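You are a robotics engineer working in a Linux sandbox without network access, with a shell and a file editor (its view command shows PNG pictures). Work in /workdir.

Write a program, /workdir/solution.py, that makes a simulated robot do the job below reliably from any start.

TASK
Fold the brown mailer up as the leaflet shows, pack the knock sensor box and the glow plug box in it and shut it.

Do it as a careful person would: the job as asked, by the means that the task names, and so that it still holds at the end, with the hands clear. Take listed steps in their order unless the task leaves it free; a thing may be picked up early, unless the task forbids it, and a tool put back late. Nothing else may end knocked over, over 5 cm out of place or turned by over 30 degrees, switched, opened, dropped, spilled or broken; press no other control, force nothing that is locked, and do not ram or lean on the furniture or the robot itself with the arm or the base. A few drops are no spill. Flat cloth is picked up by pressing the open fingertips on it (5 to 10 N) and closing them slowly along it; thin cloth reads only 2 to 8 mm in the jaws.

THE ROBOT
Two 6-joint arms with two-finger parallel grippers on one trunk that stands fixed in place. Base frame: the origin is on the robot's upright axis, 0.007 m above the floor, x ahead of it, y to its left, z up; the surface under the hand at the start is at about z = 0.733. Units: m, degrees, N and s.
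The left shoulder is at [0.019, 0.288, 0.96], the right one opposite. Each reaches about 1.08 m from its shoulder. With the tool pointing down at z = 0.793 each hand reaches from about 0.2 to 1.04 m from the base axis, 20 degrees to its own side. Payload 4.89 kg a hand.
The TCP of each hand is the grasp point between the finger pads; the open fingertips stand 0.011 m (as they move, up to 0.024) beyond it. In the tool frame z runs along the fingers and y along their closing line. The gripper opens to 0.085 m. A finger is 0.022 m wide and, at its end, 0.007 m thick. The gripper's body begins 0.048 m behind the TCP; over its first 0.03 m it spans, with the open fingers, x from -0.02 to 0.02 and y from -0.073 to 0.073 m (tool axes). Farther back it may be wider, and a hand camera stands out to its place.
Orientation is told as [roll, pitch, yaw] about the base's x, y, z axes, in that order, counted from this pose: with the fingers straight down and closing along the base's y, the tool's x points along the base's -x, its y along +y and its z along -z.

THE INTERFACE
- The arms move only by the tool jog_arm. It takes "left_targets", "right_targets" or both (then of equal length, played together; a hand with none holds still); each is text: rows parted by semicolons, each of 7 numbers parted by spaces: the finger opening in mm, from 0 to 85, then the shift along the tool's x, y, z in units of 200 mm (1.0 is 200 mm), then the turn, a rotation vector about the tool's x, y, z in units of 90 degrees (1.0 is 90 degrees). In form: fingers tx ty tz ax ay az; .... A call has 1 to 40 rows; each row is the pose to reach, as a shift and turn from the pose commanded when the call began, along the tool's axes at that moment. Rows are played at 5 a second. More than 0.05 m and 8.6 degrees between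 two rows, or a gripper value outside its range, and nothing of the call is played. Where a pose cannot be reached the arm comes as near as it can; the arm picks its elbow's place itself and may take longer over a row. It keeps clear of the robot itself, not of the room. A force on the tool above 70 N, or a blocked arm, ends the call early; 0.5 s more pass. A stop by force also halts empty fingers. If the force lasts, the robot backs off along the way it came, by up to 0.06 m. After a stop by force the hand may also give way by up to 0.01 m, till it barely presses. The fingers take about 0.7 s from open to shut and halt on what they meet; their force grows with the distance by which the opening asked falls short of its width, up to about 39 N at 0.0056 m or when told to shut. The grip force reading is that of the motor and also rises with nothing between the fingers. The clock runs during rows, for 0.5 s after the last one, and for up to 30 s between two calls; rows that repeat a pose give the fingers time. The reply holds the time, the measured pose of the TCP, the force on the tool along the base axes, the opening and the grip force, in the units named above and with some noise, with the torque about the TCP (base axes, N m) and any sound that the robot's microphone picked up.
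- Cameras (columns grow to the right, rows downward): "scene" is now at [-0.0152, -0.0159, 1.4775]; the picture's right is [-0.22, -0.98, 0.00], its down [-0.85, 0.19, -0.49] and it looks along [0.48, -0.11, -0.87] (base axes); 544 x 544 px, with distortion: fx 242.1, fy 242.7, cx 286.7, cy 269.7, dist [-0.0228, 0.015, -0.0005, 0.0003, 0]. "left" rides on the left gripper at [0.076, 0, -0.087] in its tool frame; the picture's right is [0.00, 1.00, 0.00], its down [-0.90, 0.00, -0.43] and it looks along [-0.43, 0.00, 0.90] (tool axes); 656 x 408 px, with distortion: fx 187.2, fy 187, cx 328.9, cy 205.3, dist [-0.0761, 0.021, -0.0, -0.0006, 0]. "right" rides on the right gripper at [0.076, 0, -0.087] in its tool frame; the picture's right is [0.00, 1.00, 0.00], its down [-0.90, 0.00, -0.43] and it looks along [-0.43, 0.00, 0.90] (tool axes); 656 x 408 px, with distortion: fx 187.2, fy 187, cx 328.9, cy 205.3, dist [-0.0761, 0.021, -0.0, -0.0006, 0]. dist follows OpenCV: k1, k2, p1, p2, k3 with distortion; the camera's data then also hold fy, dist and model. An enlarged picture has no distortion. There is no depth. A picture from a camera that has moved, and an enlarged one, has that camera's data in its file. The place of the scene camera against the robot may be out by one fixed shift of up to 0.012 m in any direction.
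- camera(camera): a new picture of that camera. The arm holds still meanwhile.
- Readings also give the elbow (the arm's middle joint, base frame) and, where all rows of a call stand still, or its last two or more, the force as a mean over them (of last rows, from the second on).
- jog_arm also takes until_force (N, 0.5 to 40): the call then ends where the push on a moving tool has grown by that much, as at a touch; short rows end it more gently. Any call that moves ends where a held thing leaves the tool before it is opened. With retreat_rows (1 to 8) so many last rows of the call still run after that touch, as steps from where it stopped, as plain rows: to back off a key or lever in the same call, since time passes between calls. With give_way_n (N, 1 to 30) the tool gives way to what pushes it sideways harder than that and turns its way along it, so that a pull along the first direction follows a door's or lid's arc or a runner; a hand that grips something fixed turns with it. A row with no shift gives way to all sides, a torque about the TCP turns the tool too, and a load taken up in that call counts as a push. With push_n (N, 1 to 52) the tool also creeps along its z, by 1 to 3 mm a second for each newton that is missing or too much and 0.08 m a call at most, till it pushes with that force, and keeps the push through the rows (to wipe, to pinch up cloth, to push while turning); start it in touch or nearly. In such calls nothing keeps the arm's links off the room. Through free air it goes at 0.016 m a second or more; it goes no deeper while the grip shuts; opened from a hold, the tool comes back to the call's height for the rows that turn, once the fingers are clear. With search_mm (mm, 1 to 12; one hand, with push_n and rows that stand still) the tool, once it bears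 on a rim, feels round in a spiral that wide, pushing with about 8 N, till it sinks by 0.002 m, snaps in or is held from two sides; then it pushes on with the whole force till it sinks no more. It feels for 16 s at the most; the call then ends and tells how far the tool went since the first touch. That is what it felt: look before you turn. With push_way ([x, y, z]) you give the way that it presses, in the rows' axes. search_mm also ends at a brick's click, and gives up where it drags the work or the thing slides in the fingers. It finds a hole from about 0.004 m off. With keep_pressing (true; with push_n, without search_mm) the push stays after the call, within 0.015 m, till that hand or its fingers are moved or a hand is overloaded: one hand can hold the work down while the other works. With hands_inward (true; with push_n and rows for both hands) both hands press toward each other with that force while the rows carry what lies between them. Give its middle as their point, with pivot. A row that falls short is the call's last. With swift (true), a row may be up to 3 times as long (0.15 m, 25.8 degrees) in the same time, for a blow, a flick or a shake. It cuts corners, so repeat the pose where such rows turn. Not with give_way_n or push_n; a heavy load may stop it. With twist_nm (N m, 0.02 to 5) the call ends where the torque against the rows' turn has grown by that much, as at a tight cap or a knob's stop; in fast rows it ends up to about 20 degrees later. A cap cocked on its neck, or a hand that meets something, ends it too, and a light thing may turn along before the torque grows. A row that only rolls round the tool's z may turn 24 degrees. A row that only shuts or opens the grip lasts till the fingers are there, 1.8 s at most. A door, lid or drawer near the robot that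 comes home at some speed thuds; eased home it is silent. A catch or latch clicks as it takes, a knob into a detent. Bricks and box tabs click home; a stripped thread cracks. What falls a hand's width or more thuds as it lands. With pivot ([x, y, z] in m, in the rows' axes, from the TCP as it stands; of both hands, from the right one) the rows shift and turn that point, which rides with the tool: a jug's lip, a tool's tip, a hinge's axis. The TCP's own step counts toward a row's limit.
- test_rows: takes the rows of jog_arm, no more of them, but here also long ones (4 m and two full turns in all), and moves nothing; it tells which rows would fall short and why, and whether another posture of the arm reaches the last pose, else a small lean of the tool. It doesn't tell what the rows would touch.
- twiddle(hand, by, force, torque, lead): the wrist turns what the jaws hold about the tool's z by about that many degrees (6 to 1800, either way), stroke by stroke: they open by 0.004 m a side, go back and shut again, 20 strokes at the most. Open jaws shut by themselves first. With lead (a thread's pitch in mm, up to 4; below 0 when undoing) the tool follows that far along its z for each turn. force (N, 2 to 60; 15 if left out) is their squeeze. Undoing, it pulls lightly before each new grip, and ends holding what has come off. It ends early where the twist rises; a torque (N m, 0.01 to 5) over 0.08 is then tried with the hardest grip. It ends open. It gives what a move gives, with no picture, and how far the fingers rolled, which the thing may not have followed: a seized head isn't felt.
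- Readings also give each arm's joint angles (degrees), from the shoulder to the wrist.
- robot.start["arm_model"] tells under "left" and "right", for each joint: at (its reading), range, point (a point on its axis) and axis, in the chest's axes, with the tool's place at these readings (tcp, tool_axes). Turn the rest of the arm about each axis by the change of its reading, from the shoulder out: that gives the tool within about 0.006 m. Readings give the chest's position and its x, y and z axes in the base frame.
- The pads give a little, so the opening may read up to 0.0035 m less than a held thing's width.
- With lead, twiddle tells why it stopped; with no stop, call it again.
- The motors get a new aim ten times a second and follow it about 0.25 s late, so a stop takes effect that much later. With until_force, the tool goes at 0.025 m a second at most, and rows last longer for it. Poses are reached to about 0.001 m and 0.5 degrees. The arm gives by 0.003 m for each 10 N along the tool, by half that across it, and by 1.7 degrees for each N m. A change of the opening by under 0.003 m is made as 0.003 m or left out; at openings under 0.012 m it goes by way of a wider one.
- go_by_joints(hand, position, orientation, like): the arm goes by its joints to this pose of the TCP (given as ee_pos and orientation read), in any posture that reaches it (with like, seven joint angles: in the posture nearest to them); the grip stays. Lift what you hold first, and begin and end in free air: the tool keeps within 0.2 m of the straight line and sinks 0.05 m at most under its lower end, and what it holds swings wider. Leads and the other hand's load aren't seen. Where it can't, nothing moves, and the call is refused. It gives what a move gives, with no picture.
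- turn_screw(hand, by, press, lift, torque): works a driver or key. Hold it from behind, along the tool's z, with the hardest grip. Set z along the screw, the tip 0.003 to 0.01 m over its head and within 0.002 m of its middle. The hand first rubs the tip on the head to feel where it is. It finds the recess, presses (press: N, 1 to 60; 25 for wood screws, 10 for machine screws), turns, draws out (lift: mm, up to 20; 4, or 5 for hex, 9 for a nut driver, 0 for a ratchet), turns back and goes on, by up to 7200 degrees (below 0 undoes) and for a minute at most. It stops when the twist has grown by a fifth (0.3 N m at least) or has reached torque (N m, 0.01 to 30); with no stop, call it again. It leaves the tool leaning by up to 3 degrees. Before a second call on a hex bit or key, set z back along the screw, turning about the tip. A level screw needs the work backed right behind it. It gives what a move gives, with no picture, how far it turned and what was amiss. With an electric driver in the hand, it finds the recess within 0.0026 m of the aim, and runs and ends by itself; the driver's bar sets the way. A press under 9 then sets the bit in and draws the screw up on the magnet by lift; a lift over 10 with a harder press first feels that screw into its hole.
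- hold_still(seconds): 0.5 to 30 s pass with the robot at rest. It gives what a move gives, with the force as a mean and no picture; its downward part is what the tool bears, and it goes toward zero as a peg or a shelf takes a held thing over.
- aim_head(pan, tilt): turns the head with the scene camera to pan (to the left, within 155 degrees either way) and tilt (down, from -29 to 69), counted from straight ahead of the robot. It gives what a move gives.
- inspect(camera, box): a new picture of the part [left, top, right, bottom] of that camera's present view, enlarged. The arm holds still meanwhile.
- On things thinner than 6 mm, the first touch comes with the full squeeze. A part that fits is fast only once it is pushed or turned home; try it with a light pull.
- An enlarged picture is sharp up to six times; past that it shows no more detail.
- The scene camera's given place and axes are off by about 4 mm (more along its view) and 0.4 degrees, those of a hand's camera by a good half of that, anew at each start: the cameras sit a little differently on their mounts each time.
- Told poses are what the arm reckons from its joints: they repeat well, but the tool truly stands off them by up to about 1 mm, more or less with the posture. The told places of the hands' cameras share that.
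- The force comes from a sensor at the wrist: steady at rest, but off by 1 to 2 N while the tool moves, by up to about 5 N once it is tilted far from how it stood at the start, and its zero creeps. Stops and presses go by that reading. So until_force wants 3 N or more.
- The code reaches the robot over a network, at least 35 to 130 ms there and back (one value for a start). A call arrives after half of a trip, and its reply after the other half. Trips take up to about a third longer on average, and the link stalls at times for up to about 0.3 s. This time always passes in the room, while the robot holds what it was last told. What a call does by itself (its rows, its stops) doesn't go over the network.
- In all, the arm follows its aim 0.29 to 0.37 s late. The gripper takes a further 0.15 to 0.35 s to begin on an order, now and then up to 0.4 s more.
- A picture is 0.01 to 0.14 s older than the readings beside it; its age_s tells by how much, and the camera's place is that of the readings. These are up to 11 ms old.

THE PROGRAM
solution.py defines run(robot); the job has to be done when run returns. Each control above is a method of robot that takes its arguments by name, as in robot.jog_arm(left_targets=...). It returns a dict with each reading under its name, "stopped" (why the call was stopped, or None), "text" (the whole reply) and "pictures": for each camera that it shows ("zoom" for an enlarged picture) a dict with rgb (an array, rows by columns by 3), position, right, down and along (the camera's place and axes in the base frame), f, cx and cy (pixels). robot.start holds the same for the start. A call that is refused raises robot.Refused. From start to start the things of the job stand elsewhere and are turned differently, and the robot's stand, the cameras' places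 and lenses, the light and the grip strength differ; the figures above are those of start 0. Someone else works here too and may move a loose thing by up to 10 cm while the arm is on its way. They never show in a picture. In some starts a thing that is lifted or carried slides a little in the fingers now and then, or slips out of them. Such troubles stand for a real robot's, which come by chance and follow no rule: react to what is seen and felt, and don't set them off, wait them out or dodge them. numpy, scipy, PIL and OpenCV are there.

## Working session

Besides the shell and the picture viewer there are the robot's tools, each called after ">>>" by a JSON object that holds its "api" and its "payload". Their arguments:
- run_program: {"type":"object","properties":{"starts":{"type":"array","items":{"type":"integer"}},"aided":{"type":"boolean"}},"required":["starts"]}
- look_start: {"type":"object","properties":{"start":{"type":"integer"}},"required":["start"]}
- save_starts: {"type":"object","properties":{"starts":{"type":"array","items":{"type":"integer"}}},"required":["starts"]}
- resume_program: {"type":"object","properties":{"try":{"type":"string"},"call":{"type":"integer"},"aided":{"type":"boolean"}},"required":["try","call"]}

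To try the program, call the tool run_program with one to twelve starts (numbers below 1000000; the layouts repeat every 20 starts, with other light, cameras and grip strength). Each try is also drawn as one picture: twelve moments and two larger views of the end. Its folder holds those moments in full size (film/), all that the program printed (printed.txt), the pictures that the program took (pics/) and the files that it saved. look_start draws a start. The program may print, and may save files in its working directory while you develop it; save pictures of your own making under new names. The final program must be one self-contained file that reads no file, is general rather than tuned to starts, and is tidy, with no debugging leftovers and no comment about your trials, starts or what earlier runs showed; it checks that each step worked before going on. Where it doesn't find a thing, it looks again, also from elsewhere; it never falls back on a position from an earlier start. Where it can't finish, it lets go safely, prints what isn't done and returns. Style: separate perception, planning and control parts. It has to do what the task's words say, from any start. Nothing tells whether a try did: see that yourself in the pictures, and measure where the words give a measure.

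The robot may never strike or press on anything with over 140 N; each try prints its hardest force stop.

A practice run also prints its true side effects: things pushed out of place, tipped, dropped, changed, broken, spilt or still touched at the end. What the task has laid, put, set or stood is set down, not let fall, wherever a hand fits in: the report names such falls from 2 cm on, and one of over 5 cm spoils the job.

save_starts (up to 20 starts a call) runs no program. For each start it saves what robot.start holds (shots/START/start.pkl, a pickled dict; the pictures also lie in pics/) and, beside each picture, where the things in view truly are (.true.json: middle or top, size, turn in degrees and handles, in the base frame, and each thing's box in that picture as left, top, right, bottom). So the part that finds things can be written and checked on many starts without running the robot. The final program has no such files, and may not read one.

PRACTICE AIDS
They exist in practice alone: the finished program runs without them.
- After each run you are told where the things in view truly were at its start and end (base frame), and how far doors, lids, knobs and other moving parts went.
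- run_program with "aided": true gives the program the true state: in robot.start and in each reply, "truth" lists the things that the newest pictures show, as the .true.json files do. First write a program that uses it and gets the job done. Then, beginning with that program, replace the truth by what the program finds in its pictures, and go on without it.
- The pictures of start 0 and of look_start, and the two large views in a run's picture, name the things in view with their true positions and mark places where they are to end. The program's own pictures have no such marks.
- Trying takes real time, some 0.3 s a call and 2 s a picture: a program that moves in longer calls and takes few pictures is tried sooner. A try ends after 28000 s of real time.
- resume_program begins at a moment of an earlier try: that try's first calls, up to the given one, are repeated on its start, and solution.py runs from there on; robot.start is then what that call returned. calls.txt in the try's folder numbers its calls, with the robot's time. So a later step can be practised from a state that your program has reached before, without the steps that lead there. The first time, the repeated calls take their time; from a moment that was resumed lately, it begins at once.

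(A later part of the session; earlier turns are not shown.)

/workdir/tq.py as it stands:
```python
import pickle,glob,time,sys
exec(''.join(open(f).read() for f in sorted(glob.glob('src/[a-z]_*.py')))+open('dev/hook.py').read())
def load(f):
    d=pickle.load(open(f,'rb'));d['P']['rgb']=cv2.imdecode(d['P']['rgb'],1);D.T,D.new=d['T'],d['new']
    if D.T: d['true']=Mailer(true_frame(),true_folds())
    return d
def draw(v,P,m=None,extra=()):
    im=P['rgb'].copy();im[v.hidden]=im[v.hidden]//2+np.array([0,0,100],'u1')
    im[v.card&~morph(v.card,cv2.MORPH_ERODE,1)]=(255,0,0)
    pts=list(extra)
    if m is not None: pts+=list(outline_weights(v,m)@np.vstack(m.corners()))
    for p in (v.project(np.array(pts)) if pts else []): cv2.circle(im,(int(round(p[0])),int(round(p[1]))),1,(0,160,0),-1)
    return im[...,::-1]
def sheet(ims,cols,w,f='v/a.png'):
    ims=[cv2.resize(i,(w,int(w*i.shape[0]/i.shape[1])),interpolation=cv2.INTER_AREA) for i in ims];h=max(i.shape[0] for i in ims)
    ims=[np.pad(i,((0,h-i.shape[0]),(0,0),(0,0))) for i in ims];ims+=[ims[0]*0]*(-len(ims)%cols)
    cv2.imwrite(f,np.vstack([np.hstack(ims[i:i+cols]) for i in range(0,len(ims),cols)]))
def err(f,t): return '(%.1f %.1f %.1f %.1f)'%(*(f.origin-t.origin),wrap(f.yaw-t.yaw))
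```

View /workdir/v/a.png

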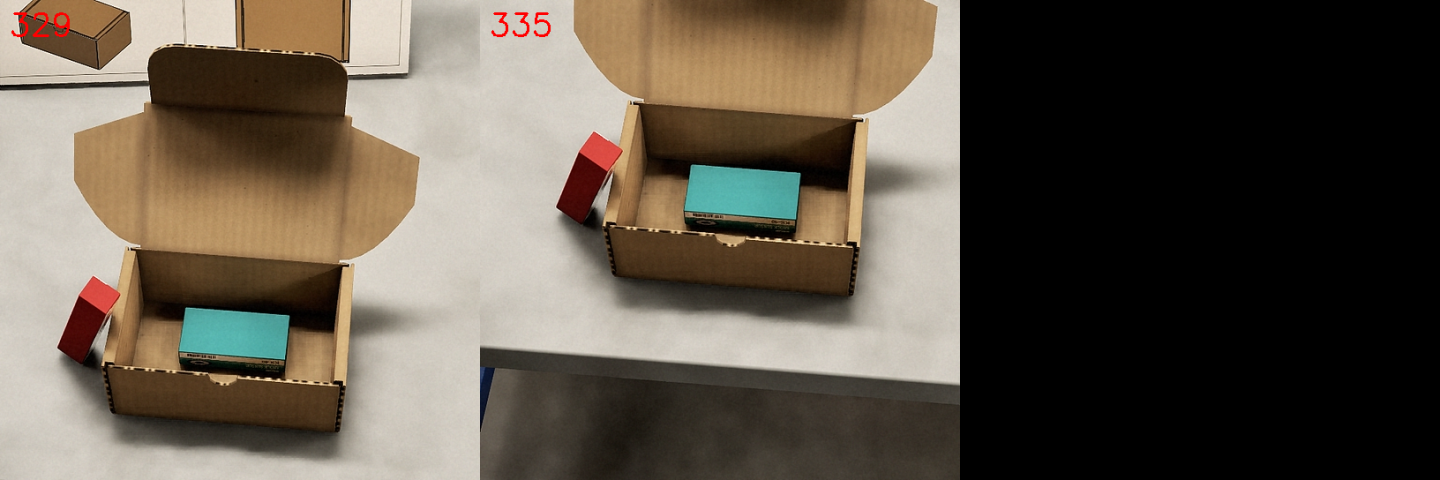

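```bash
cd /workdir && wc -l src/*.py && diff -r dev/src060 src | head -400
```

```text
  217 src/a_geometry.py
  426 src/b_perception.py
  326 src/c_planning.py
  128 src/d_arms.py
  606 src/e_job.py
 1703 total
diff -r dev/src060/a_geometry.py src/a_geometry.py
8a9
> from itertools import product
62c63
<     """An upright frame in the robot's base frame."""
---
>     """A frame in the robot's base frame; its X rises at the slope."""
64,65c65,67
<     def __init__(self, origin, yaw):
<         self.origin, self.yaw, self.axes = vec(*origin), yaw, rot(EZ, yaw)
---
>     def __init__(self, origin, yaw, slope=0):
>         self.origin, self.yaw, self.slope = vec(*origin), yaw, slope
>         self.axes = rot(EZ, yaw) @ rot(EY, -slope)
200c202
< class Carton(namedtuple("Carton", "name length width height hue")):
---
> class Carton(namedtuple("Carton", "name length width height hue face_down", defaults=[False])):
205a208,212
> 
>     def propped(self, rim, yaw, slope):
>         """The box's frame when one end is down and its underside leans on this point of the mailer's rim."""
>         frame = Frame(rim, yaw, slope)
>         return Frame(frame.to_base((np.sign(slope) * self.length / 2 - TOP / sin(slope), 0, 0)), yaw, slope)
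diff -r dev/src060/b_perception.py src/b_perception.py
266c266
<     """Where a box would show its colour: on a band of its top, high on its sides and on its ends."""
---
>     """Where a box would show its colour: on a band of its face and of each side, on its ends and its underside."""
268c268,269
<     faces = [prism(rectangle(-x, x, -0.1 * y, y), z, z)]
---
>     top_band, side_band = ((-y, y), (0, 0.55 * z)) if carton.face_down else ((-0.1 * y, y), (0.45 * z, z))
>     faces = [prism(rectangle(-x, x, *top_band), z, z)]
274c275
<             faces.append(prism([(-x, s * y), (x, s * y)], 0.45 * z, z))
---
>             faces.append(prism([(-x, s * y), (x, s * y)], *side_band))
277a279,296
> def ink_overlap(view, carton, patch, frame):
>     pattern = ink_pattern(view, carton, frame)
>     return np.count_nonzero(pattern & patch) / np.count_nonzero(pattern | patch)
> 
> 
> def right_way_round(view, carton, patch, frames):
>     """Of these frames, the one that suits a patch of ink and the lettered white band beside it; and its overlap."""
>     def merit(frame):
>         x, y, z = 0.45 * carton.length, carton.width / 2, carton.height
>         corners = frame.to_base(prism(rectangle(-x, x, -0.85 * y, -0.35 * y), z, z))
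>         white_band = fill_hulls(view.shape, [view.project(corners)])
>         lettering = np.count_nonzero(white_band & (contrast(view.colour) > 0.1)) / max(white_band.sum(), 1)
>         return ink_overlap(view, carton, patch, frame) + 0.3 * lettering
> 
>     best = max(frames, key=merit)
>     return best, ink_overlap(view, carton, patch, best)
> 
> 
279c298
<     """The frame (X along the box) whose pattern best covers a patch of ink, and their overlap."""
---
>     """The frame (X along the box) of the lying box that best suits a patch of ink, and its overlap."""
284,291c303
<         pattern = ink_pattern(view, carton, placed(change))
<         return -np.count_nonzero(pattern & patch) / np.count_nonzero(pattern | patch)
< 
<     def lettering(change):
<         x, y, z = 0.45 * carton.length, carton.width / 2, carton.height
<         corners = placed(change).to_base(prism(rectangle(-x, x, -0.85 * y, -0.35 * y), z, z))
<         white_band = fill_hulls(view.shape, [view.project(corners)])
<         return np.count_nonzero(white_band & (contrast(view.colour) > 0.1)) / max(white_band.sum(), 1)
---
>         return -ink_overlap(view, carton, patch, placed(change))
297,298c309,320
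<     best = min(fits, key=lambda fit: fit.fun - 0.3 * lettering(fit.x))
<     return placed(best.x), -best.fun
---
>     return right_way_round(view, carton, patch, [placed(fit.x) for fit in fits])
> 
> 
> def fit_propped_carton(view, carton, patch, tray, wall):
>     """The same for a box that leans on the left (wall -1) or right (wall 1) wall, from inside or outside."""
>     def frames(way):
>         for rising, y, slope in product((-1, 1), range(-54, 55, 3), range(42, 91, 8)):
>             rim = tray.to_base((wall * EAR_X - 5 * rising, y, TOP + CARD / 2))
>             yield carton.propped(rim, tray.yaw + bearing(way, 0), way * rising * slope)
> 
>     overlap = partial(ink_overlap, view, carton, patch)
>     return right_way_round(view, carton, patch, [max(frames(way), key=overlap) for way in (-1, 1)])
303,304c325,327
<     fits = [fit_carton(view, carton, patch, place) for patch, place in ink_patches(view, carton, near[2])
<             if np.linalg.norm(place - near) < within]
---
>     fits = [fit_carton(view, carton._replace(face_down=face_down), patch, place)
>             for patch, place in ink_patches(view, carton, near[2]) if np.linalg.norm(place - near) < within
>             for face_down in (False, True)]
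307a331,340
> 
> 
> def locate_propped_carton(view, carton, tray):
>     """The frame of a box that leans on a side wall of the mailer, which has the frame tray, or None."""
>     fits = []
>     for patch, place in ink_patches(view, carton, tray.origin[2]):
>         fits += [fit_carton(view, carton._replace(face_down=face_down), patch, place) for face_down in (False, True)]
>         fits.append(fit_propped_carton(view, carton, patch, tray, np.sign(tray.to_local(place)[0])))
>     frame, overlap = max(fits, key=lambda entry: entry[1], default=(None, 0))
>     return frame if overlap > 0.42 and frame.slope else None
diff -r dev/src060/c_planning.py src/c_planning.py
12a13
> HAND_OUTLINE = rectangle(-20, 20, -75, 75) + rectangle(-45, 45, -35, 35) + rectangle(-45, 100, -20, 20)
37a39,40
> LANE = 225                                  # the X at which a hand with a box passes the mailer
> HIGH_GRIP = 22                              # a box that leans on a wall is gripped so far above its middle
47a51,55
> def hand_beside(frame, point):
>     """The hand on that side of a mailer where this point lies."""
>     return "right" if frame.to_local(point)[0] > 0 else "left"
> 
> 
258c266,284
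<     def in_berth(self, carton, gap):
---
>     def is_crowded(self, carton, frame):
>         """Whether the open hand round a lying box would meet the mailer's walls or its raised lid."""
>         grip = self.round_carton(carton, frame, 85)
>         x, y, _ = np.transpose([self.place_of(grip, point) for point in HAND_OUTLINE])
>         return not self.mailer.lid_lies_flat() and any((x < np.where(y > HALF_Y, 140, 96)) & (y > -62) & (y < 140))
> 
>     def drawing_clear(self, carton, frame):
>         """A fingertip that leans away from the mailer on top of a box, and its shift out to the lane."""
>         x, y, z = (frame.to_base(carton.height * EZ) - self.origin) @ self.axes
>         return self.at((x, y, z), tool(0, 35, 0), 0, (11, 0), -8 * EZ), max(LANE - x, 30) * self.axes[:, 0]
> 
>     def round_propped_carton(self, carton, frame):
>         """Fingers round the upper part of a box that leans on a wall, and the way along X in which it rises."""
>         upward = np.sign(frame.slope) * frame.axes[:, 0] @ self.axes
>         tip = (frame.to_base((carton.height - 8) * EZ) - self.origin) @ self.axes + HIGH_GRIP * upward
>         rising = np.sign(upward[0])
>         return self.at(tip, tool(0, -rising * min(abs(frame.slope) - 23, 52), 0), carton.width + 18), rising
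> 
>     def in_berth(self, carton, gap, rising=0):
260c286
<         return self.at((0, y, z), tool(0, lean, 90), gap)
---
>         return self.at((HIGH_GRIP * rising, y, z), rot(EY, 14 * rising) @ tool(0, lean, 90), gap)
263c289,290
<         """Low over the bench, along a lane beside the mailer, and over its wall if the end lies inside."""
---
>         """Low over the bench, along a lane beside the mailer, and over its wall if the end lies inside.
>         From the top of a wall it leads straight in."""
267a295,296
>         if self.place_of(start)[2] > WALL / 2:
>             return [start.raised(75), end.raised(100), end.raised(25)]
270c299
<         return [start.raised(28), beside(start, 225, 42), beside(end, 225, 42), *last]
---
>         return [start.raised(28), beside(start, LANE, 42), beside(end, LANE, 42), *last]
diff -r dev/src060/e_job.py src/e_job.py
228c228
<                 side = Side(Mailer(site, {}), "right" if site.to_local(frame.origin)[0] > 0 else "left")
---
>                 side = Side(Mailer(site, {}), hand_beside(site, frame.origin))
232c232
<                     self.carry(side, carton, frame, side.round_carton(carton, spot, 0))
---
>                     self.carry(side, carton, self.aim_grip(side, carton, frame), side.round_carton(carton, spot, 0))
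270,271c270,281
<     def pick(self, side, carton, frame):
<         """Grips a box across its width; returns the pose of the grip."""
---
>     def draw_clear(self, side, carton, frame):
>         """Slides a box away from the mailer with a fingertip; returns where it should then be."""
>         hand, (touch, shift) = side.worker, side.drawing_clear(carton, frame)
>         self.go(hand, touch.drawn_back(180), touch.drawn_back(20), limit=12)
>         self.arms.press({hand: touch})
>         self.go(hand, self.arms.aim[hand].shifted(shift), step=5, until_force=15)
>         self.go(hand, self.arms.aim[hand].raised(60), step=15)
>         return frame.shifted(shift)
> 
>     def aim_grip(self, side, carton, frame):
>         """Follows a lying box till the hand is over it; returns the pose that puts open fingers round it."""
>         self.stand_by()
272a283,284
>             if side.is_crowded(carton, frame):
>                 frame = self.draw_clear(side, carton, frame)
276,278c288,293
<         grip = side.round_carton(carton, frame, carton.width + 25)
<         self.go(side.worker, grip.raised(100), grip.raised(20))
<         if self.go(side.worker, grip, step=5, until_force=8):
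---
>         return side.round_carton(carton, frame, carton.width + 25)
> 
>     def pick(self, hand, carton, grip):
>         """Grips a box across its width; returns the pose of the shut grip."""
>         self.go(hand, grip.drawn_back(100), grip.drawn_back(20))
>         if self.go(hand, grip, step=5, until_force=8):
281,282c296,297
<             self.go(side.worker, grip.opened(width - 3), wait=5)
<             if abs(self.arms.pose(side.worker).gap - width) < 2:
---
>             self.go(hand, grip.opened(width - 3), wait=5)
>             if abs(self.arms.pose(hand).gap - width) < 2:
286c301
<     def carry(self, side, carton, frame, goal):
---
>     def carry(self, side, carton, grip, goal):
288,289c303
<         self.stand_by()
<         grip = self.pick(side, carton, frame)
---
>         grip = self.pick(hand, carton, grip)
311a326,341
>     def find_unpacked(self, carton):
>         """The frame of a box that lies on the bench or leans on a wall; None if it lies in the mailer."""
>         tray = self.mailer.frame
>         frame = self.eyes.find_carton(carton, tray.origin)
>         if frame and abs(tray.to_local(frame.origin)).max() > HALF_X + carton.length:
>             return frame
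>         frame = locate_propped_carton(self.eyes.zoom(tray.origin[None], 160), carton, tray)
>         if frame:
>             return frame
>         side = Side(self.mailer, "right")
>         self.go("right", side.moved(side.in_berth(carton, 85), (60, 0, 150)), wait=1)
>         if self.is_packed(carton, self.eyes.from_hand("right")):
>             return None
>         self.stand_by()
>         return self.find_carton(carton)
> 
317,326c347,355
<         frame = self.eyes.find_carton(carton, self.mailer.frame.origin)
<         if not frame or abs(self.mailer.frame.to_local(frame.origin)).max() < HALF_X:
<             side = Side(self.mailer, "right")
<             self.go("right", side.moved(side.in_berth(carton, 85), (60, 0, 150)), wait=1)
<             if self.is_packed(carton, self.eyes.from_hand("right")):
<                 return
<             self.stand_by()
<             frame = self.find_carton(carton)
<         side = Side(self.mailer, "right" if self.mailer.frame.to_local(frame.origin)[0] > 0 else "left")
<         self.carry(side, carton, frame, side.in_berth(carton, 0))
---
>         frame = self.find_unpacked(carton)
>         if not frame:
>             return
>         side = Side(self.mailer, hand_beside(self.mailer.frame, frame.origin))
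>         if frame.slope:
>             grip, rising = side.round_propped_carton(carton, frame)
>         else:
>             grip, rising = self.aim_grip(side, carton, frame), 0
>         self.carry(side, carton, grip, side.in_berth(carton, 0, rising))
478c507,508
<         self.go(hand, seating(14, -10), *[astride(55, 22, 60, 35)] * 4, astride(55, 110, 60, 35))
---
>         self.go(hand, seating(14, -10), step=4)
>         self.go(hand, *[astride(55, 22, 60, 35)] * 4, astride(55, 110, 60, 35))
```

```bash
cd /workdir && cat tc5.py && cat mk.sh && cat slip.sh && cat al.sh && cat ends.py && ls runs | tail -20
```

```text
from tq import *
import zlib,base64
for dd in sys.argv[1:]:
  off=pickle.loads(zlib.decompress(base64.b64decode(open(sorted(glob.glob(dd+'/state*'))[-1],'rb').read())))['off'];seen=set()
  for f in sorted(glob.glob(dd+'/p[0-9]*.pkl')):
    d=pickle.load(open(f,'rb'))
    if d['cam']!='scene' or not 700<d["P"]["f"]<2100: continue
    d=load(f);F=d['true'].frame.shifted(-.7*EZ);v=None
    if d['true'].folds.get('right rim',0)<70 or d['true'].folds.get('lid',0)>-30: continue
    for k,c in enumerate(CARTONS):
        t=d['T'][c.name];q=F.to_local(1000*vec(*t['centre']));key=(k,tuple(np.round(q/8)))
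        if abs(q[:2]).max()>170 or key in seen: continue
        v=v or View(d['P'],d['sph'],off)
        if sample(morph(v.hidden,cv2.MORPH_DILATE,25),v.project(F.to_base(q[None])))[0]: continue
        seen.add(key);t0=time.time()
        for p,pl in ink_patches(v,c,F.origin[2]):
            fr,o=fit_propped_carton(v,c,p,F,np.sign(F.to_local(pl)[0]))
            print(f[5:],k,'true',q.round(),t.get('tilt'),'fit',F.to_local(fr.to_base((0,0,c.height/2))).round(),fr.slope,'%.2f flat %.2f %.1fs'%(o,fit_carton(v,c,p,pl)[1],time.time()-t0))
# sh mk.sh [stop-step-prefix] [state file] [extra.py]
{ cat src/[a-z]_*.py; echo; echo "STOP='$1'"; echo "STATE='$([ -n "$2" ] && cat $2)'"; cat dev/hook.py $3; } > solution.py; python3 mock2.py || { echo 'syntax error here' > solution.py; echo BUILD FAILED; }
# sh slip.sh stop state 'SLIPS dict'
{ echo "SLIPS=$3"; cat dev/slip.py; } > dev/slip_.py; sh mk.sh "$1" $2 dev/slip_.py
# sh al.sh [run dir or N-th last] [sed range]
d=${1:-1}; [ -d "$d" ] || d=$(ls -d runs/*|tail -$d|head -1); echo $d; sed 's/  */ /g' $d/all.txt | sed -n "${2:-p}" | grep -v -E "^ (stand_by|release|park) #[0-9]+( [LR]\([-0-9. ]*\))*$" | sed "s,stopped in row.*held thing.*,left," | cut -c1-170
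from tq import *
import json
ims=[]
for dd in sorted(glob.glob('runs/%s_*'%sys.argv[1])):
    H=[f for f in sorted(glob.glob(dd+'/pics/*zoom.json')) if json.load(open(f))['position'][2]<1.3]
    for f in H[-2:]:
        im=cv2.imread(f[:-4]+'png');h,w=im.shape[:2];im=im[h//5:,w//4:-w//4].copy();cv2.putText(im,dd[-3:],(5,30),0,1,(0,0,255),2);ims.append(im)
sheet(ims,8,200)
058_start108
058_start109
059_start83
060_start103
060_start110
060_start111
060_start112
060_start113
060_start114
060_start115
060_start116
060_start117
060_start118
060_start119
061_start111
062_start83
063_start83
064_start83
065_start83
066_start83
```

```bash
cd /workdir && sed -i "s/'%.2f flat %.2f %.1fs'%(o,fit_carton(v,c,p,pl)\[1\],time.time()-t0)/'%.2f flat %.2f down %.2f %.1fs'%(o,fit_carton(v,c,p,pl)[1],fit_carton(v,c._replace(face_down=True),p,pl)[1],time.time()-t0), 'pdown %.2f'%fit_propped_carton(v,c._replace(face_down=True),p,F,np.sign(F.to_local(pl)[0]))[1]/" tc5.py && cat tq.py && python3 tc5.py runs/059_start83 runs/062_start83 runs/063_start83 runs/064_start83 runs/065_start83 runs/066_start83
```

```text
import pickle,glob,time,sys
exec(''.join(open(f).read() for f in sorted(glob.glob('src/[a-z]_*.py')))+open('dev/hook.py').read())
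def load(f):
    d=pickle.load(open(f,'rb'));d['P']['rgb']=cv2.imdecode(d['P']['rgb'],1);D.T,D.new=d['T'],d['new']
    if D.T: d['true']=Mailer(true_frame(),true_folds())
    return d
def draw(v,P,m=None,extra=()):
    im=P['rgb'].copy();im[v.hidden]=im[v.hidden]//2+np.array([0,0,100],'u1')
    im[v.card&~morph(v.card,cv2.MORPH_ERODE,1)]=(255,0,0)
    pts=list(extra)
    if m is not None: pts+=list(outline_weights(v,m)@np.vstack(m.corners()))
    for p in (v.project(np.array(pts)) if pts else []): cv2.circle(im,(int(round(p[0])),int(round(p[1]))),1,(0,160,0),-1)
    return im[...,::-1]
def sheet(ims,cols,w,f='v/a.png'):
    ims=[cv2.resize(i,(w,int(w*i.shape[0]/i.shape[1])),interpolation=cv2.INTER_AREA) for i in ims];h=max(i.shape[0] for i in ims)
    ims=[np.pad(i,((0,h-i.shape[0]),(0,0),(0,0))) for i in ims];ims+=[ims[0]*0]*(-len(ims)%cols)
    cv2.imwrite(f,np.vstack([np.hstack(ims[i:i+cols]) for i in range(0,len(ims),cols)]))
def err(f,t): return '(%.1f %.1f %.1f %.1f)'%(*(f.origin-t.origin),wrap(f.yaw-t.yaw))
059_start83/p266.pkl 0 true [58. 16. 45.] 58 fit [54. 12. 42.] 58 0.56 flat 0.48 down 0.41 0.3s pdown 0.48
059_start83/p288.pkl 1 true [-61. -26.  54.] 57 fit [-58. -27.  52.] -58 0.64 flat 0.56 down 0.50 0.3s pdown 0.55Traceback (most recent call last):
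  File "/workdir/tc5.py", line 4, in <module>
    off=pickle.loads(zlib.decompress(base64.b64decode(open(sorted(glob.glob(dd+'/state*'))[-1],'rb').read())))['off'];seen=set()
                                                           ~~~~~~~~~~~~~~~~~~~~~~~~~~~~~~~^^^^
IndexError: list index out of range
```

```bash
cd /workdir && cat src/e_job.py | sed -n 1,330p
```

```text
# =============================================================================================
# Control: the steps of the job
# =============================================================================================

BENCH_LEVEL = 735     # a first guess; the true level is found by touch
SET_TIME = 6          # seconds for which a crease is held over-bent, so that it springs back less
TRIES = 5

# folds: the angles at which a step leaves its panels, once they have sprung back.
Step = namedtuple("Step", "what action folds", defaults=[{}])


class Job:
    """Carries the steps out and checks each one."""

    def __init__(self, robot):
        self.arms = Arms(robot)
        self.eyes = Eyes(self.arms)
        self.mailer = self.bench = None
        self.holds, self.unpacked = {}, list(CARTONS)

    def steps(self):
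        def both(name, angle):
            return {f"{hand} {name}": angle for hand in HANDS}

        yield Step("find the blank", self.survey)
        yield Step("find the bench's height", self.feel_bench)
        yield Step("lay the blank square", self.lay_square)
        yield Step("lift the front wall", self.lift_front, {"front wall": 44})
        yield Step("fold the front wall up", self.fold_front, {"front wall": 95, **both("front ear", -44)})
        yield Step("lift the tuck", self.lift_tuck, {"tuck": 44})
        yield Step("lift the back wall", self.lift_back, {"back wall": 48, "tuck": 41, "lid": 0})
        yield Step("fold the back wall up", self.fold_back,
                   {"back wall": 93, "lid": -40, "tuck": 35, **both("back ear", -44)})
        yield Step("make room for the sides", self.lay_square)
        for hand in ("right", "left"):
            for end, name in ((-1, f"{hand} front ear"), (1, f"{hand} back ear")):
                yield Step(f"fold the {name} in", partial(self.fold_ear, hand, end), {name: 86})
        for hand in HANDS:
            outer, rim, inner = (f"{hand} {name}" for name in ("outer wall", "rim", "inner wall"))
            yield Step(f"lift the {inner}", partial(self.lift_inner, hand), {inner: 34})
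            yield Step(f"lift the {outer}", partial(self.lift_outer, hand), {outer: 47, inner: 27})
            yield Step(f"roll the {inner} over", partial(self.roll_side, hand), {outer: 90, rim: 92, inner: 88})
        for carton in CARTONS:
            yield Step(f"pack the {carton.name}", partial(self.pack, carton))
        for hand in ("right", "left"):
            yield Step(f"fold the {hand} wing in", partial(self.fold_wing, hand), {f"{hand} wing": 94})
        yield Step("fold the tuck", self.fold_tuck, {"lid": -15, "tuck": 58})
        yield Step("shut the lid", self.shut_lid)

    def carry_out(self, step):
        """Repeats a step till the mailer is seen to have the folds that it should leave."""
        for attempt in range(TRIES):
            try:
                if attempt and step.folds and not self.holds:
                    self.lay_square()
                step.action()
                self.stand_by()
                before = {name: self.mailer.folds.get(name, 0) for name in step.folds}
                self.look(self.mailer.folded(step.folds), before)
                finished = True
            except Trouble as trouble:
                print(f"Trying to {step.what}: {trouble}.")
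                self.let_go()
                if self.mailer:
                    self.look(self.mailer, step.folds)
                finished = bool(step.folds)
            if finished and all(abs(self.mailer.folds[name] - angle) < 22 for name, angle in step.folds.items()):
                return
        raise Trouble(f"{TRIES} tries to {step.what} failed")

    # ---- What the steps share ----

    def look(self, expected=None, other_folds=None):
        arguments = expected or self.mailer, other_folds or {}
        try:
            self.mailer = self.eyes.follow(*arguments)
        except Trouble:
            self.let_go()
            self.park()
            self.mailer = self.eyes.follow(*arguments)

    def check_unmoved(self, frame):
        self.look()
        if self.mailer.frame.apart(frame) > 10:
            raise Trouble("the mailer has moved")

    def go(self, hand, *path, limit=None, **options):
        """Moves one hand; with a limit, it must not end up pushing harder than that."""
        touched = self.arms.move({hand: path}, **options)
        if limit and np.linalg.norm(self.arms.push(hand)) > limit:
            raise Trouble(f"the {hand} hand is caught")
        return touched

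    def park(self):
        self.arms.move({hand: [pose] for hand, pose in PARKED.items()})

    def stand_by(self):
        """Takes the hands that hold nothing up and aside."""
        paths = {}
        for hand in set(HANDS) - set(self.holds):
            here, there = self.arms.aim[hand], standby(self.mailer.frame, hand)
            if np.linalg.norm(here.tcp - there.tcp) > 25:
                paths[hand] = [here.raised(max(0, there.tcp[2] - here.tcp[2] - 60)), there]
        if paths:
            self.arms.move(paths)

    def let_go(self):
        """Frees both hands, wherever they are."""
        self.holds = {}
        if not self.mailer:
            return
        for hand in sorted(HANDS, key=lambda hand: -self.arms.pose(hand).tcp[2]):
            here = self.arms.pose(hand)
            here = here.opened(min(85, here.gap + 25) if here.gap > 1 else 0)
            if np.linalg.norm(here.tcp - standby(self.mailer.frame, hand).tcp) > 25:
                try:
                    self.go(hand, *[here] * 5, here.drawn_back(70), step=20)
                except Trouble as trouble:
                    print(f"Letting go: {trouble}.")
        self.stand_by()

    def hold(self, worker, kind):
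        """Has the other hand press the mailer down; returns the poses for the worker."""
        side = Side(self.mailer, worker)
        if self.holds.get(side.holder) != kind:
            for hand in HANDS:
                if hand == side.holder or kind != "on the rim":
                    self.release(hand)
            pose = side.at(*HOLDS[kind])
            self.go(side.holder, pose.raised(135 - side.place_of(pose)[2]))
            if not self.holds:
                self.check_unmoved(side.mailer.frame)
            self.arms.press({side.holder: pose})
            self.holds[side.holder] = kind
            self.check_unmoved(side.mailer.frame)
        return Side(self.mailer, worker)

    def release(self, hand):
        kind = self.holds.pop(hand, None)
        if kind:
            here = self.arms.pose(hand).opened(70 if kind == "by the tuck" else 0)
            self.go(hand, *[here] * (5 if here.gap else 1), here.raised(3), here.drawn_back(120), step=25)
            self.go(hand, standby(self.mailer.frame, hand))
        if kind == "by the tuck":
            self.look(self.mailer.folded({"lid": -20, "tuck": 25}), {"lid": 0, "tuck": 0})

    def pinch(self, hand, *path, step=10):
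        self.go(hand, *path, step=step, wait=4)
        self.check_pinch(hand)

    def check_pinch(self, hand):
        if not 1 < self.arms.pose(hand).gap < 7:
            raise Trouble(f"the {hand} hand has no card between its fingers")

    # ---- Finding the blank and laying it square ----

    def correct(self, shift):
        self.eyes.offset = self.eyes.offset + shift
        self.mailer = self.mailer._replace(frame=self.mailer.frame.shifted(shift))

    def survey(self):
        """Finds the blank, and corrects the head's camera by two opposite views from a hand."""
        self.park()
        self.mailer = seen = self.eyes.find_blank(BENCH_LEVEL)
        middle = seen.frame.to_base(MIDDLE)
        hand = nearer_hand(middle)
        above = Pose(vec(min(middle[0], 720), middle[1], middle[2] + 280), tool(180), 85)
        middles = []
        for camera in (90, 270):
            self.go(hand, above, above._replace(axes=tool(camera)), wait=2)
            mailer, share = fit_mailer(self.eyes.from_hand(hand), seen, free_height=True)
            if share < 0.7:
                raise Trouble("the blank is not where it was")
            middles.append(mailer.frame.to_base(MIDDLE))
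        self.stand_by()
        self.look()
        if self.mailer.frame.apart(seen.frame) > 2:
            raise Trouble("the blank has moved")
        self.correct(np.mean(middles, axis=0) - middle)

    def feel_bench(self):
        spot = self.mailer.frame.to_base((0, 20, CARD))
        hand, touch = nearer_hand(spot), fingertip_on(spot)
        self.go(hand, touch.raised(60))
        self.arms.press({hand: touch})
        self.correct((self.arms.pose(hand).tcp[2] - touch.tcp[2] + 0.3) * EZ)

    def find_carton(self, carton):
        """Seeks a box from the head, then with the arms out of its way, then from each hand."""
        near = self.mailer.frame.to_base(MIDDLE)
        frame = self.eyes.find_carton(carton, near)
        for shift in (vec(0, 0, 0), vec(-130, 0, 120)):
            if not frame:
                self.arms.move({hand: [pose.shifted(shift)] for hand, pose in PARKED.items()})
                frame = self.eyes.find_carton(carton, near)
        for hand in HANDS:
            if not frame:
                self.go(hand, standby(self.mailer.frame, hand), wait=2)
                frame = locate_carton(self.eyes.from_hand(hand), carton, near, within=600)
        if not frame:
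            raise Trouble(f"the {carton.name} is not to be seen")
        return frame

    def lay_square(self):
        """Slides the mailer to a good site with two fingertips, after setting aside any box in the way."""
        for _ in range(12):
            if not self.bench:
                self.park()
            cartons = {carton: self.find_carton(carton) for carton in self.unpacked}
            if not self.bench:
                self.bench = Bench(self.eyes.overview(self.mailer.frame.origin[2]), self.mailer, cartons)
            site = choose_site(self.mailer, self.bench)
            if self.set_aside(cartons, site or self.mailer.frame):
                self.look()
            if not site or not self.slide(site):
                break
        if abs(wrap(self.mailer.frame.yaw + 90)) > 20:
            raise Trouble("the mailer does not lie square")

    def set_aside(self, cartons, site):
        """Moves the boxes that are in the way; tells whether there were any."""
        clearance, moved = work_clearance(self.mailer, site, self.bench), False
        for carton, frame in cartons.items():
            if self.bench.grid.read(clearance, frame.to_base(footprint(carton))).min() <= 0:
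                side = Side(Mailer(site, {}), hand_beside(site, frame.origin))
                taken = [cartons[each].origin for each in cartons if each != carton]
                spot = free_spot(carton, frame, side, self.bench, clearance, taken)
                if spot:
                    self.carry(side, carton, self.aim_grip(side, carton, frame), side.round_carton(carton, spot, 0))
                    self.stand_by()
                    cartons[carton], moved = spot, True
        return moved

    def slide(self, site):
        """One stroke toward the site; False if there is no room for the fingers."""
        start = self.mailer.frame
        frames = [frame for frame in slide_frames(start, site, 1.1) if abs(frame.yaw - start.yaw) <= 60]
        paths = plan_slide(self.mailer, frames, self.bench)
        if not paths:
            return False
        self.arms.move({hand: [path[0].raised(110)] for hand, path in paths.items()})
        self.check_unmoved(start)
        self.arms.press({hand: path[0] for hand, path in paths.items()})
        self.check_unmoved(start)
        self.arms.move(paths, step=5, until_force=25)
        reached = np.argmin(sum(np.linalg.norm([pose.tcp for pose in path] - self.arms.pose(hand).tcp, axis=1)
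                                for hand, path in paths.items()))
        self.mailer = self.mailer._replace(frame=frames[round(reached / 1.1)])
        self.arms.move({hand: [self.arms.pose(hand).opened(0).raised(20)] for hand in HANDS}, step=10)
        self.stand_by()
        self.look()
        return True

    # ---- The boxes ----

    def sight(self, side, carton, expected):
        """Takes the hand over a box and finds it anew; from aside, if glare and the arm spoil the views."""
        above, near = side.round_carton(carton, expected, carton.width + 25).raised(110), expected.origin
        for aside in (0, 90):
            self.go(side.worker, above.shifted(aside * above.axes[:, 0]), wait=2)
            frame = (locate_carton(self.eyes.from_hand(side.worker), carton, near)
                     or locate_carton(self.eyes.zoom(near[None], 100), carton, near))
            if frame:
                return frame
        raise Trouble(f"the {carton.name} is not where it was")

    def draw_clear(self, side, carton, frame):
        """Slides a box away from the mailer with a fingertip; returns where it should then be."""
        hand, (touch, shift) = side.worker, side.drawing_clear(carton, frame)
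        self.go(hand, touch.drawn_back(180), touch.drawn_back(20), limit=12)
        self.arms.press({hand: touch})
        self.go(hand, self.arms.aim[hand].shifted(shift), step=5, until_force=15)
        self.go(hand, self.arms.aim[hand].raised(60), step=15)
        return frame.shifted(shift)

    def aim_grip(self, side, carton, frame):
        """Follows a lying box till the hand is over it; returns the pose that puts open fingers round it."""
        self.stand_by()
        for _ in range(TRIES):
            if side.is_crowded(carton, frame):
                frame = self.draw_clear(side, carton, frame)
            expected, frame = frame, self.sight(side, carton, frame)
            if frame.apart(expected, 0) < 8:
                break
        return side.round_carton(carton, frame, carton.width + 25)

    def pick(self, hand, carton, grip):
        """Grips a box across its width; returns the pose of the shut grip."""
        self.go(hand, grip.drawn_back(100), grip.drawn_back(20))
        if self.go(hand, grip, step=5, until_force=8):
            raise Trouble(f"a finger came down on the {carton.name}")
        for width in (carton.width, carton.height):
            self.go(hand, grip.opened(width - 3), wait=5)
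            if abs(self.arms.pose(hand).gap - width) < 2:
                return grip.opened(width - 3)
        raise Trouble(f"the {carton.name} is not between the fingers")

    def carry(self, side, carton, grip, goal):
        hand = side.worker
        grip = self.pick(hand, carton, grip)
        route = side.carry_route(grip, goal.opened(grip.gap))
        for index, pose in enumerate(route):
            try:
                self.go(hand, pose, step=25, limit=12)
            except Trouble:
                self.go(hand, *route[:index][::-1], route[0], step=25)
                self.set_down(hand, grip)
                raise
            if self.arms.pose(hand).gap < grip.gap + 1:
                raise Trouble(f"the {carton.name} slipped out")
        self.set_down(hand, goal.opened(grip.gap))

    def set_down(self, hand, pose):
        self.go(hand, pose, step=4, until_force=5)
        free = self.arms.aim[hand].opened(pose.gap + 8)
        self.go(hand, *[free] * 5, free.raised(110), step=20)

    def is_packed(self, carton, view):
        floor = self.mailer.frame.origin[2] + CARD
        places = [self.mailer.frame.to_local(place) for _, place in ink_patches(view, carton, floor)]
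        return any(abs(x) < 75 and abs(y) < 55 for x, y, _ in places)

    def find_unpacked(self, carton):
        """The frame of a box that lies on the bench or leans on a wall; None if it lies in the mailer."""
        tray = self.mailer.frame
        frame = self.eyes.find_carton(carton, tray.origin)
        if frame and abs(tray.to_local(frame.origin)).max() > HALF_X + carton.length:
```

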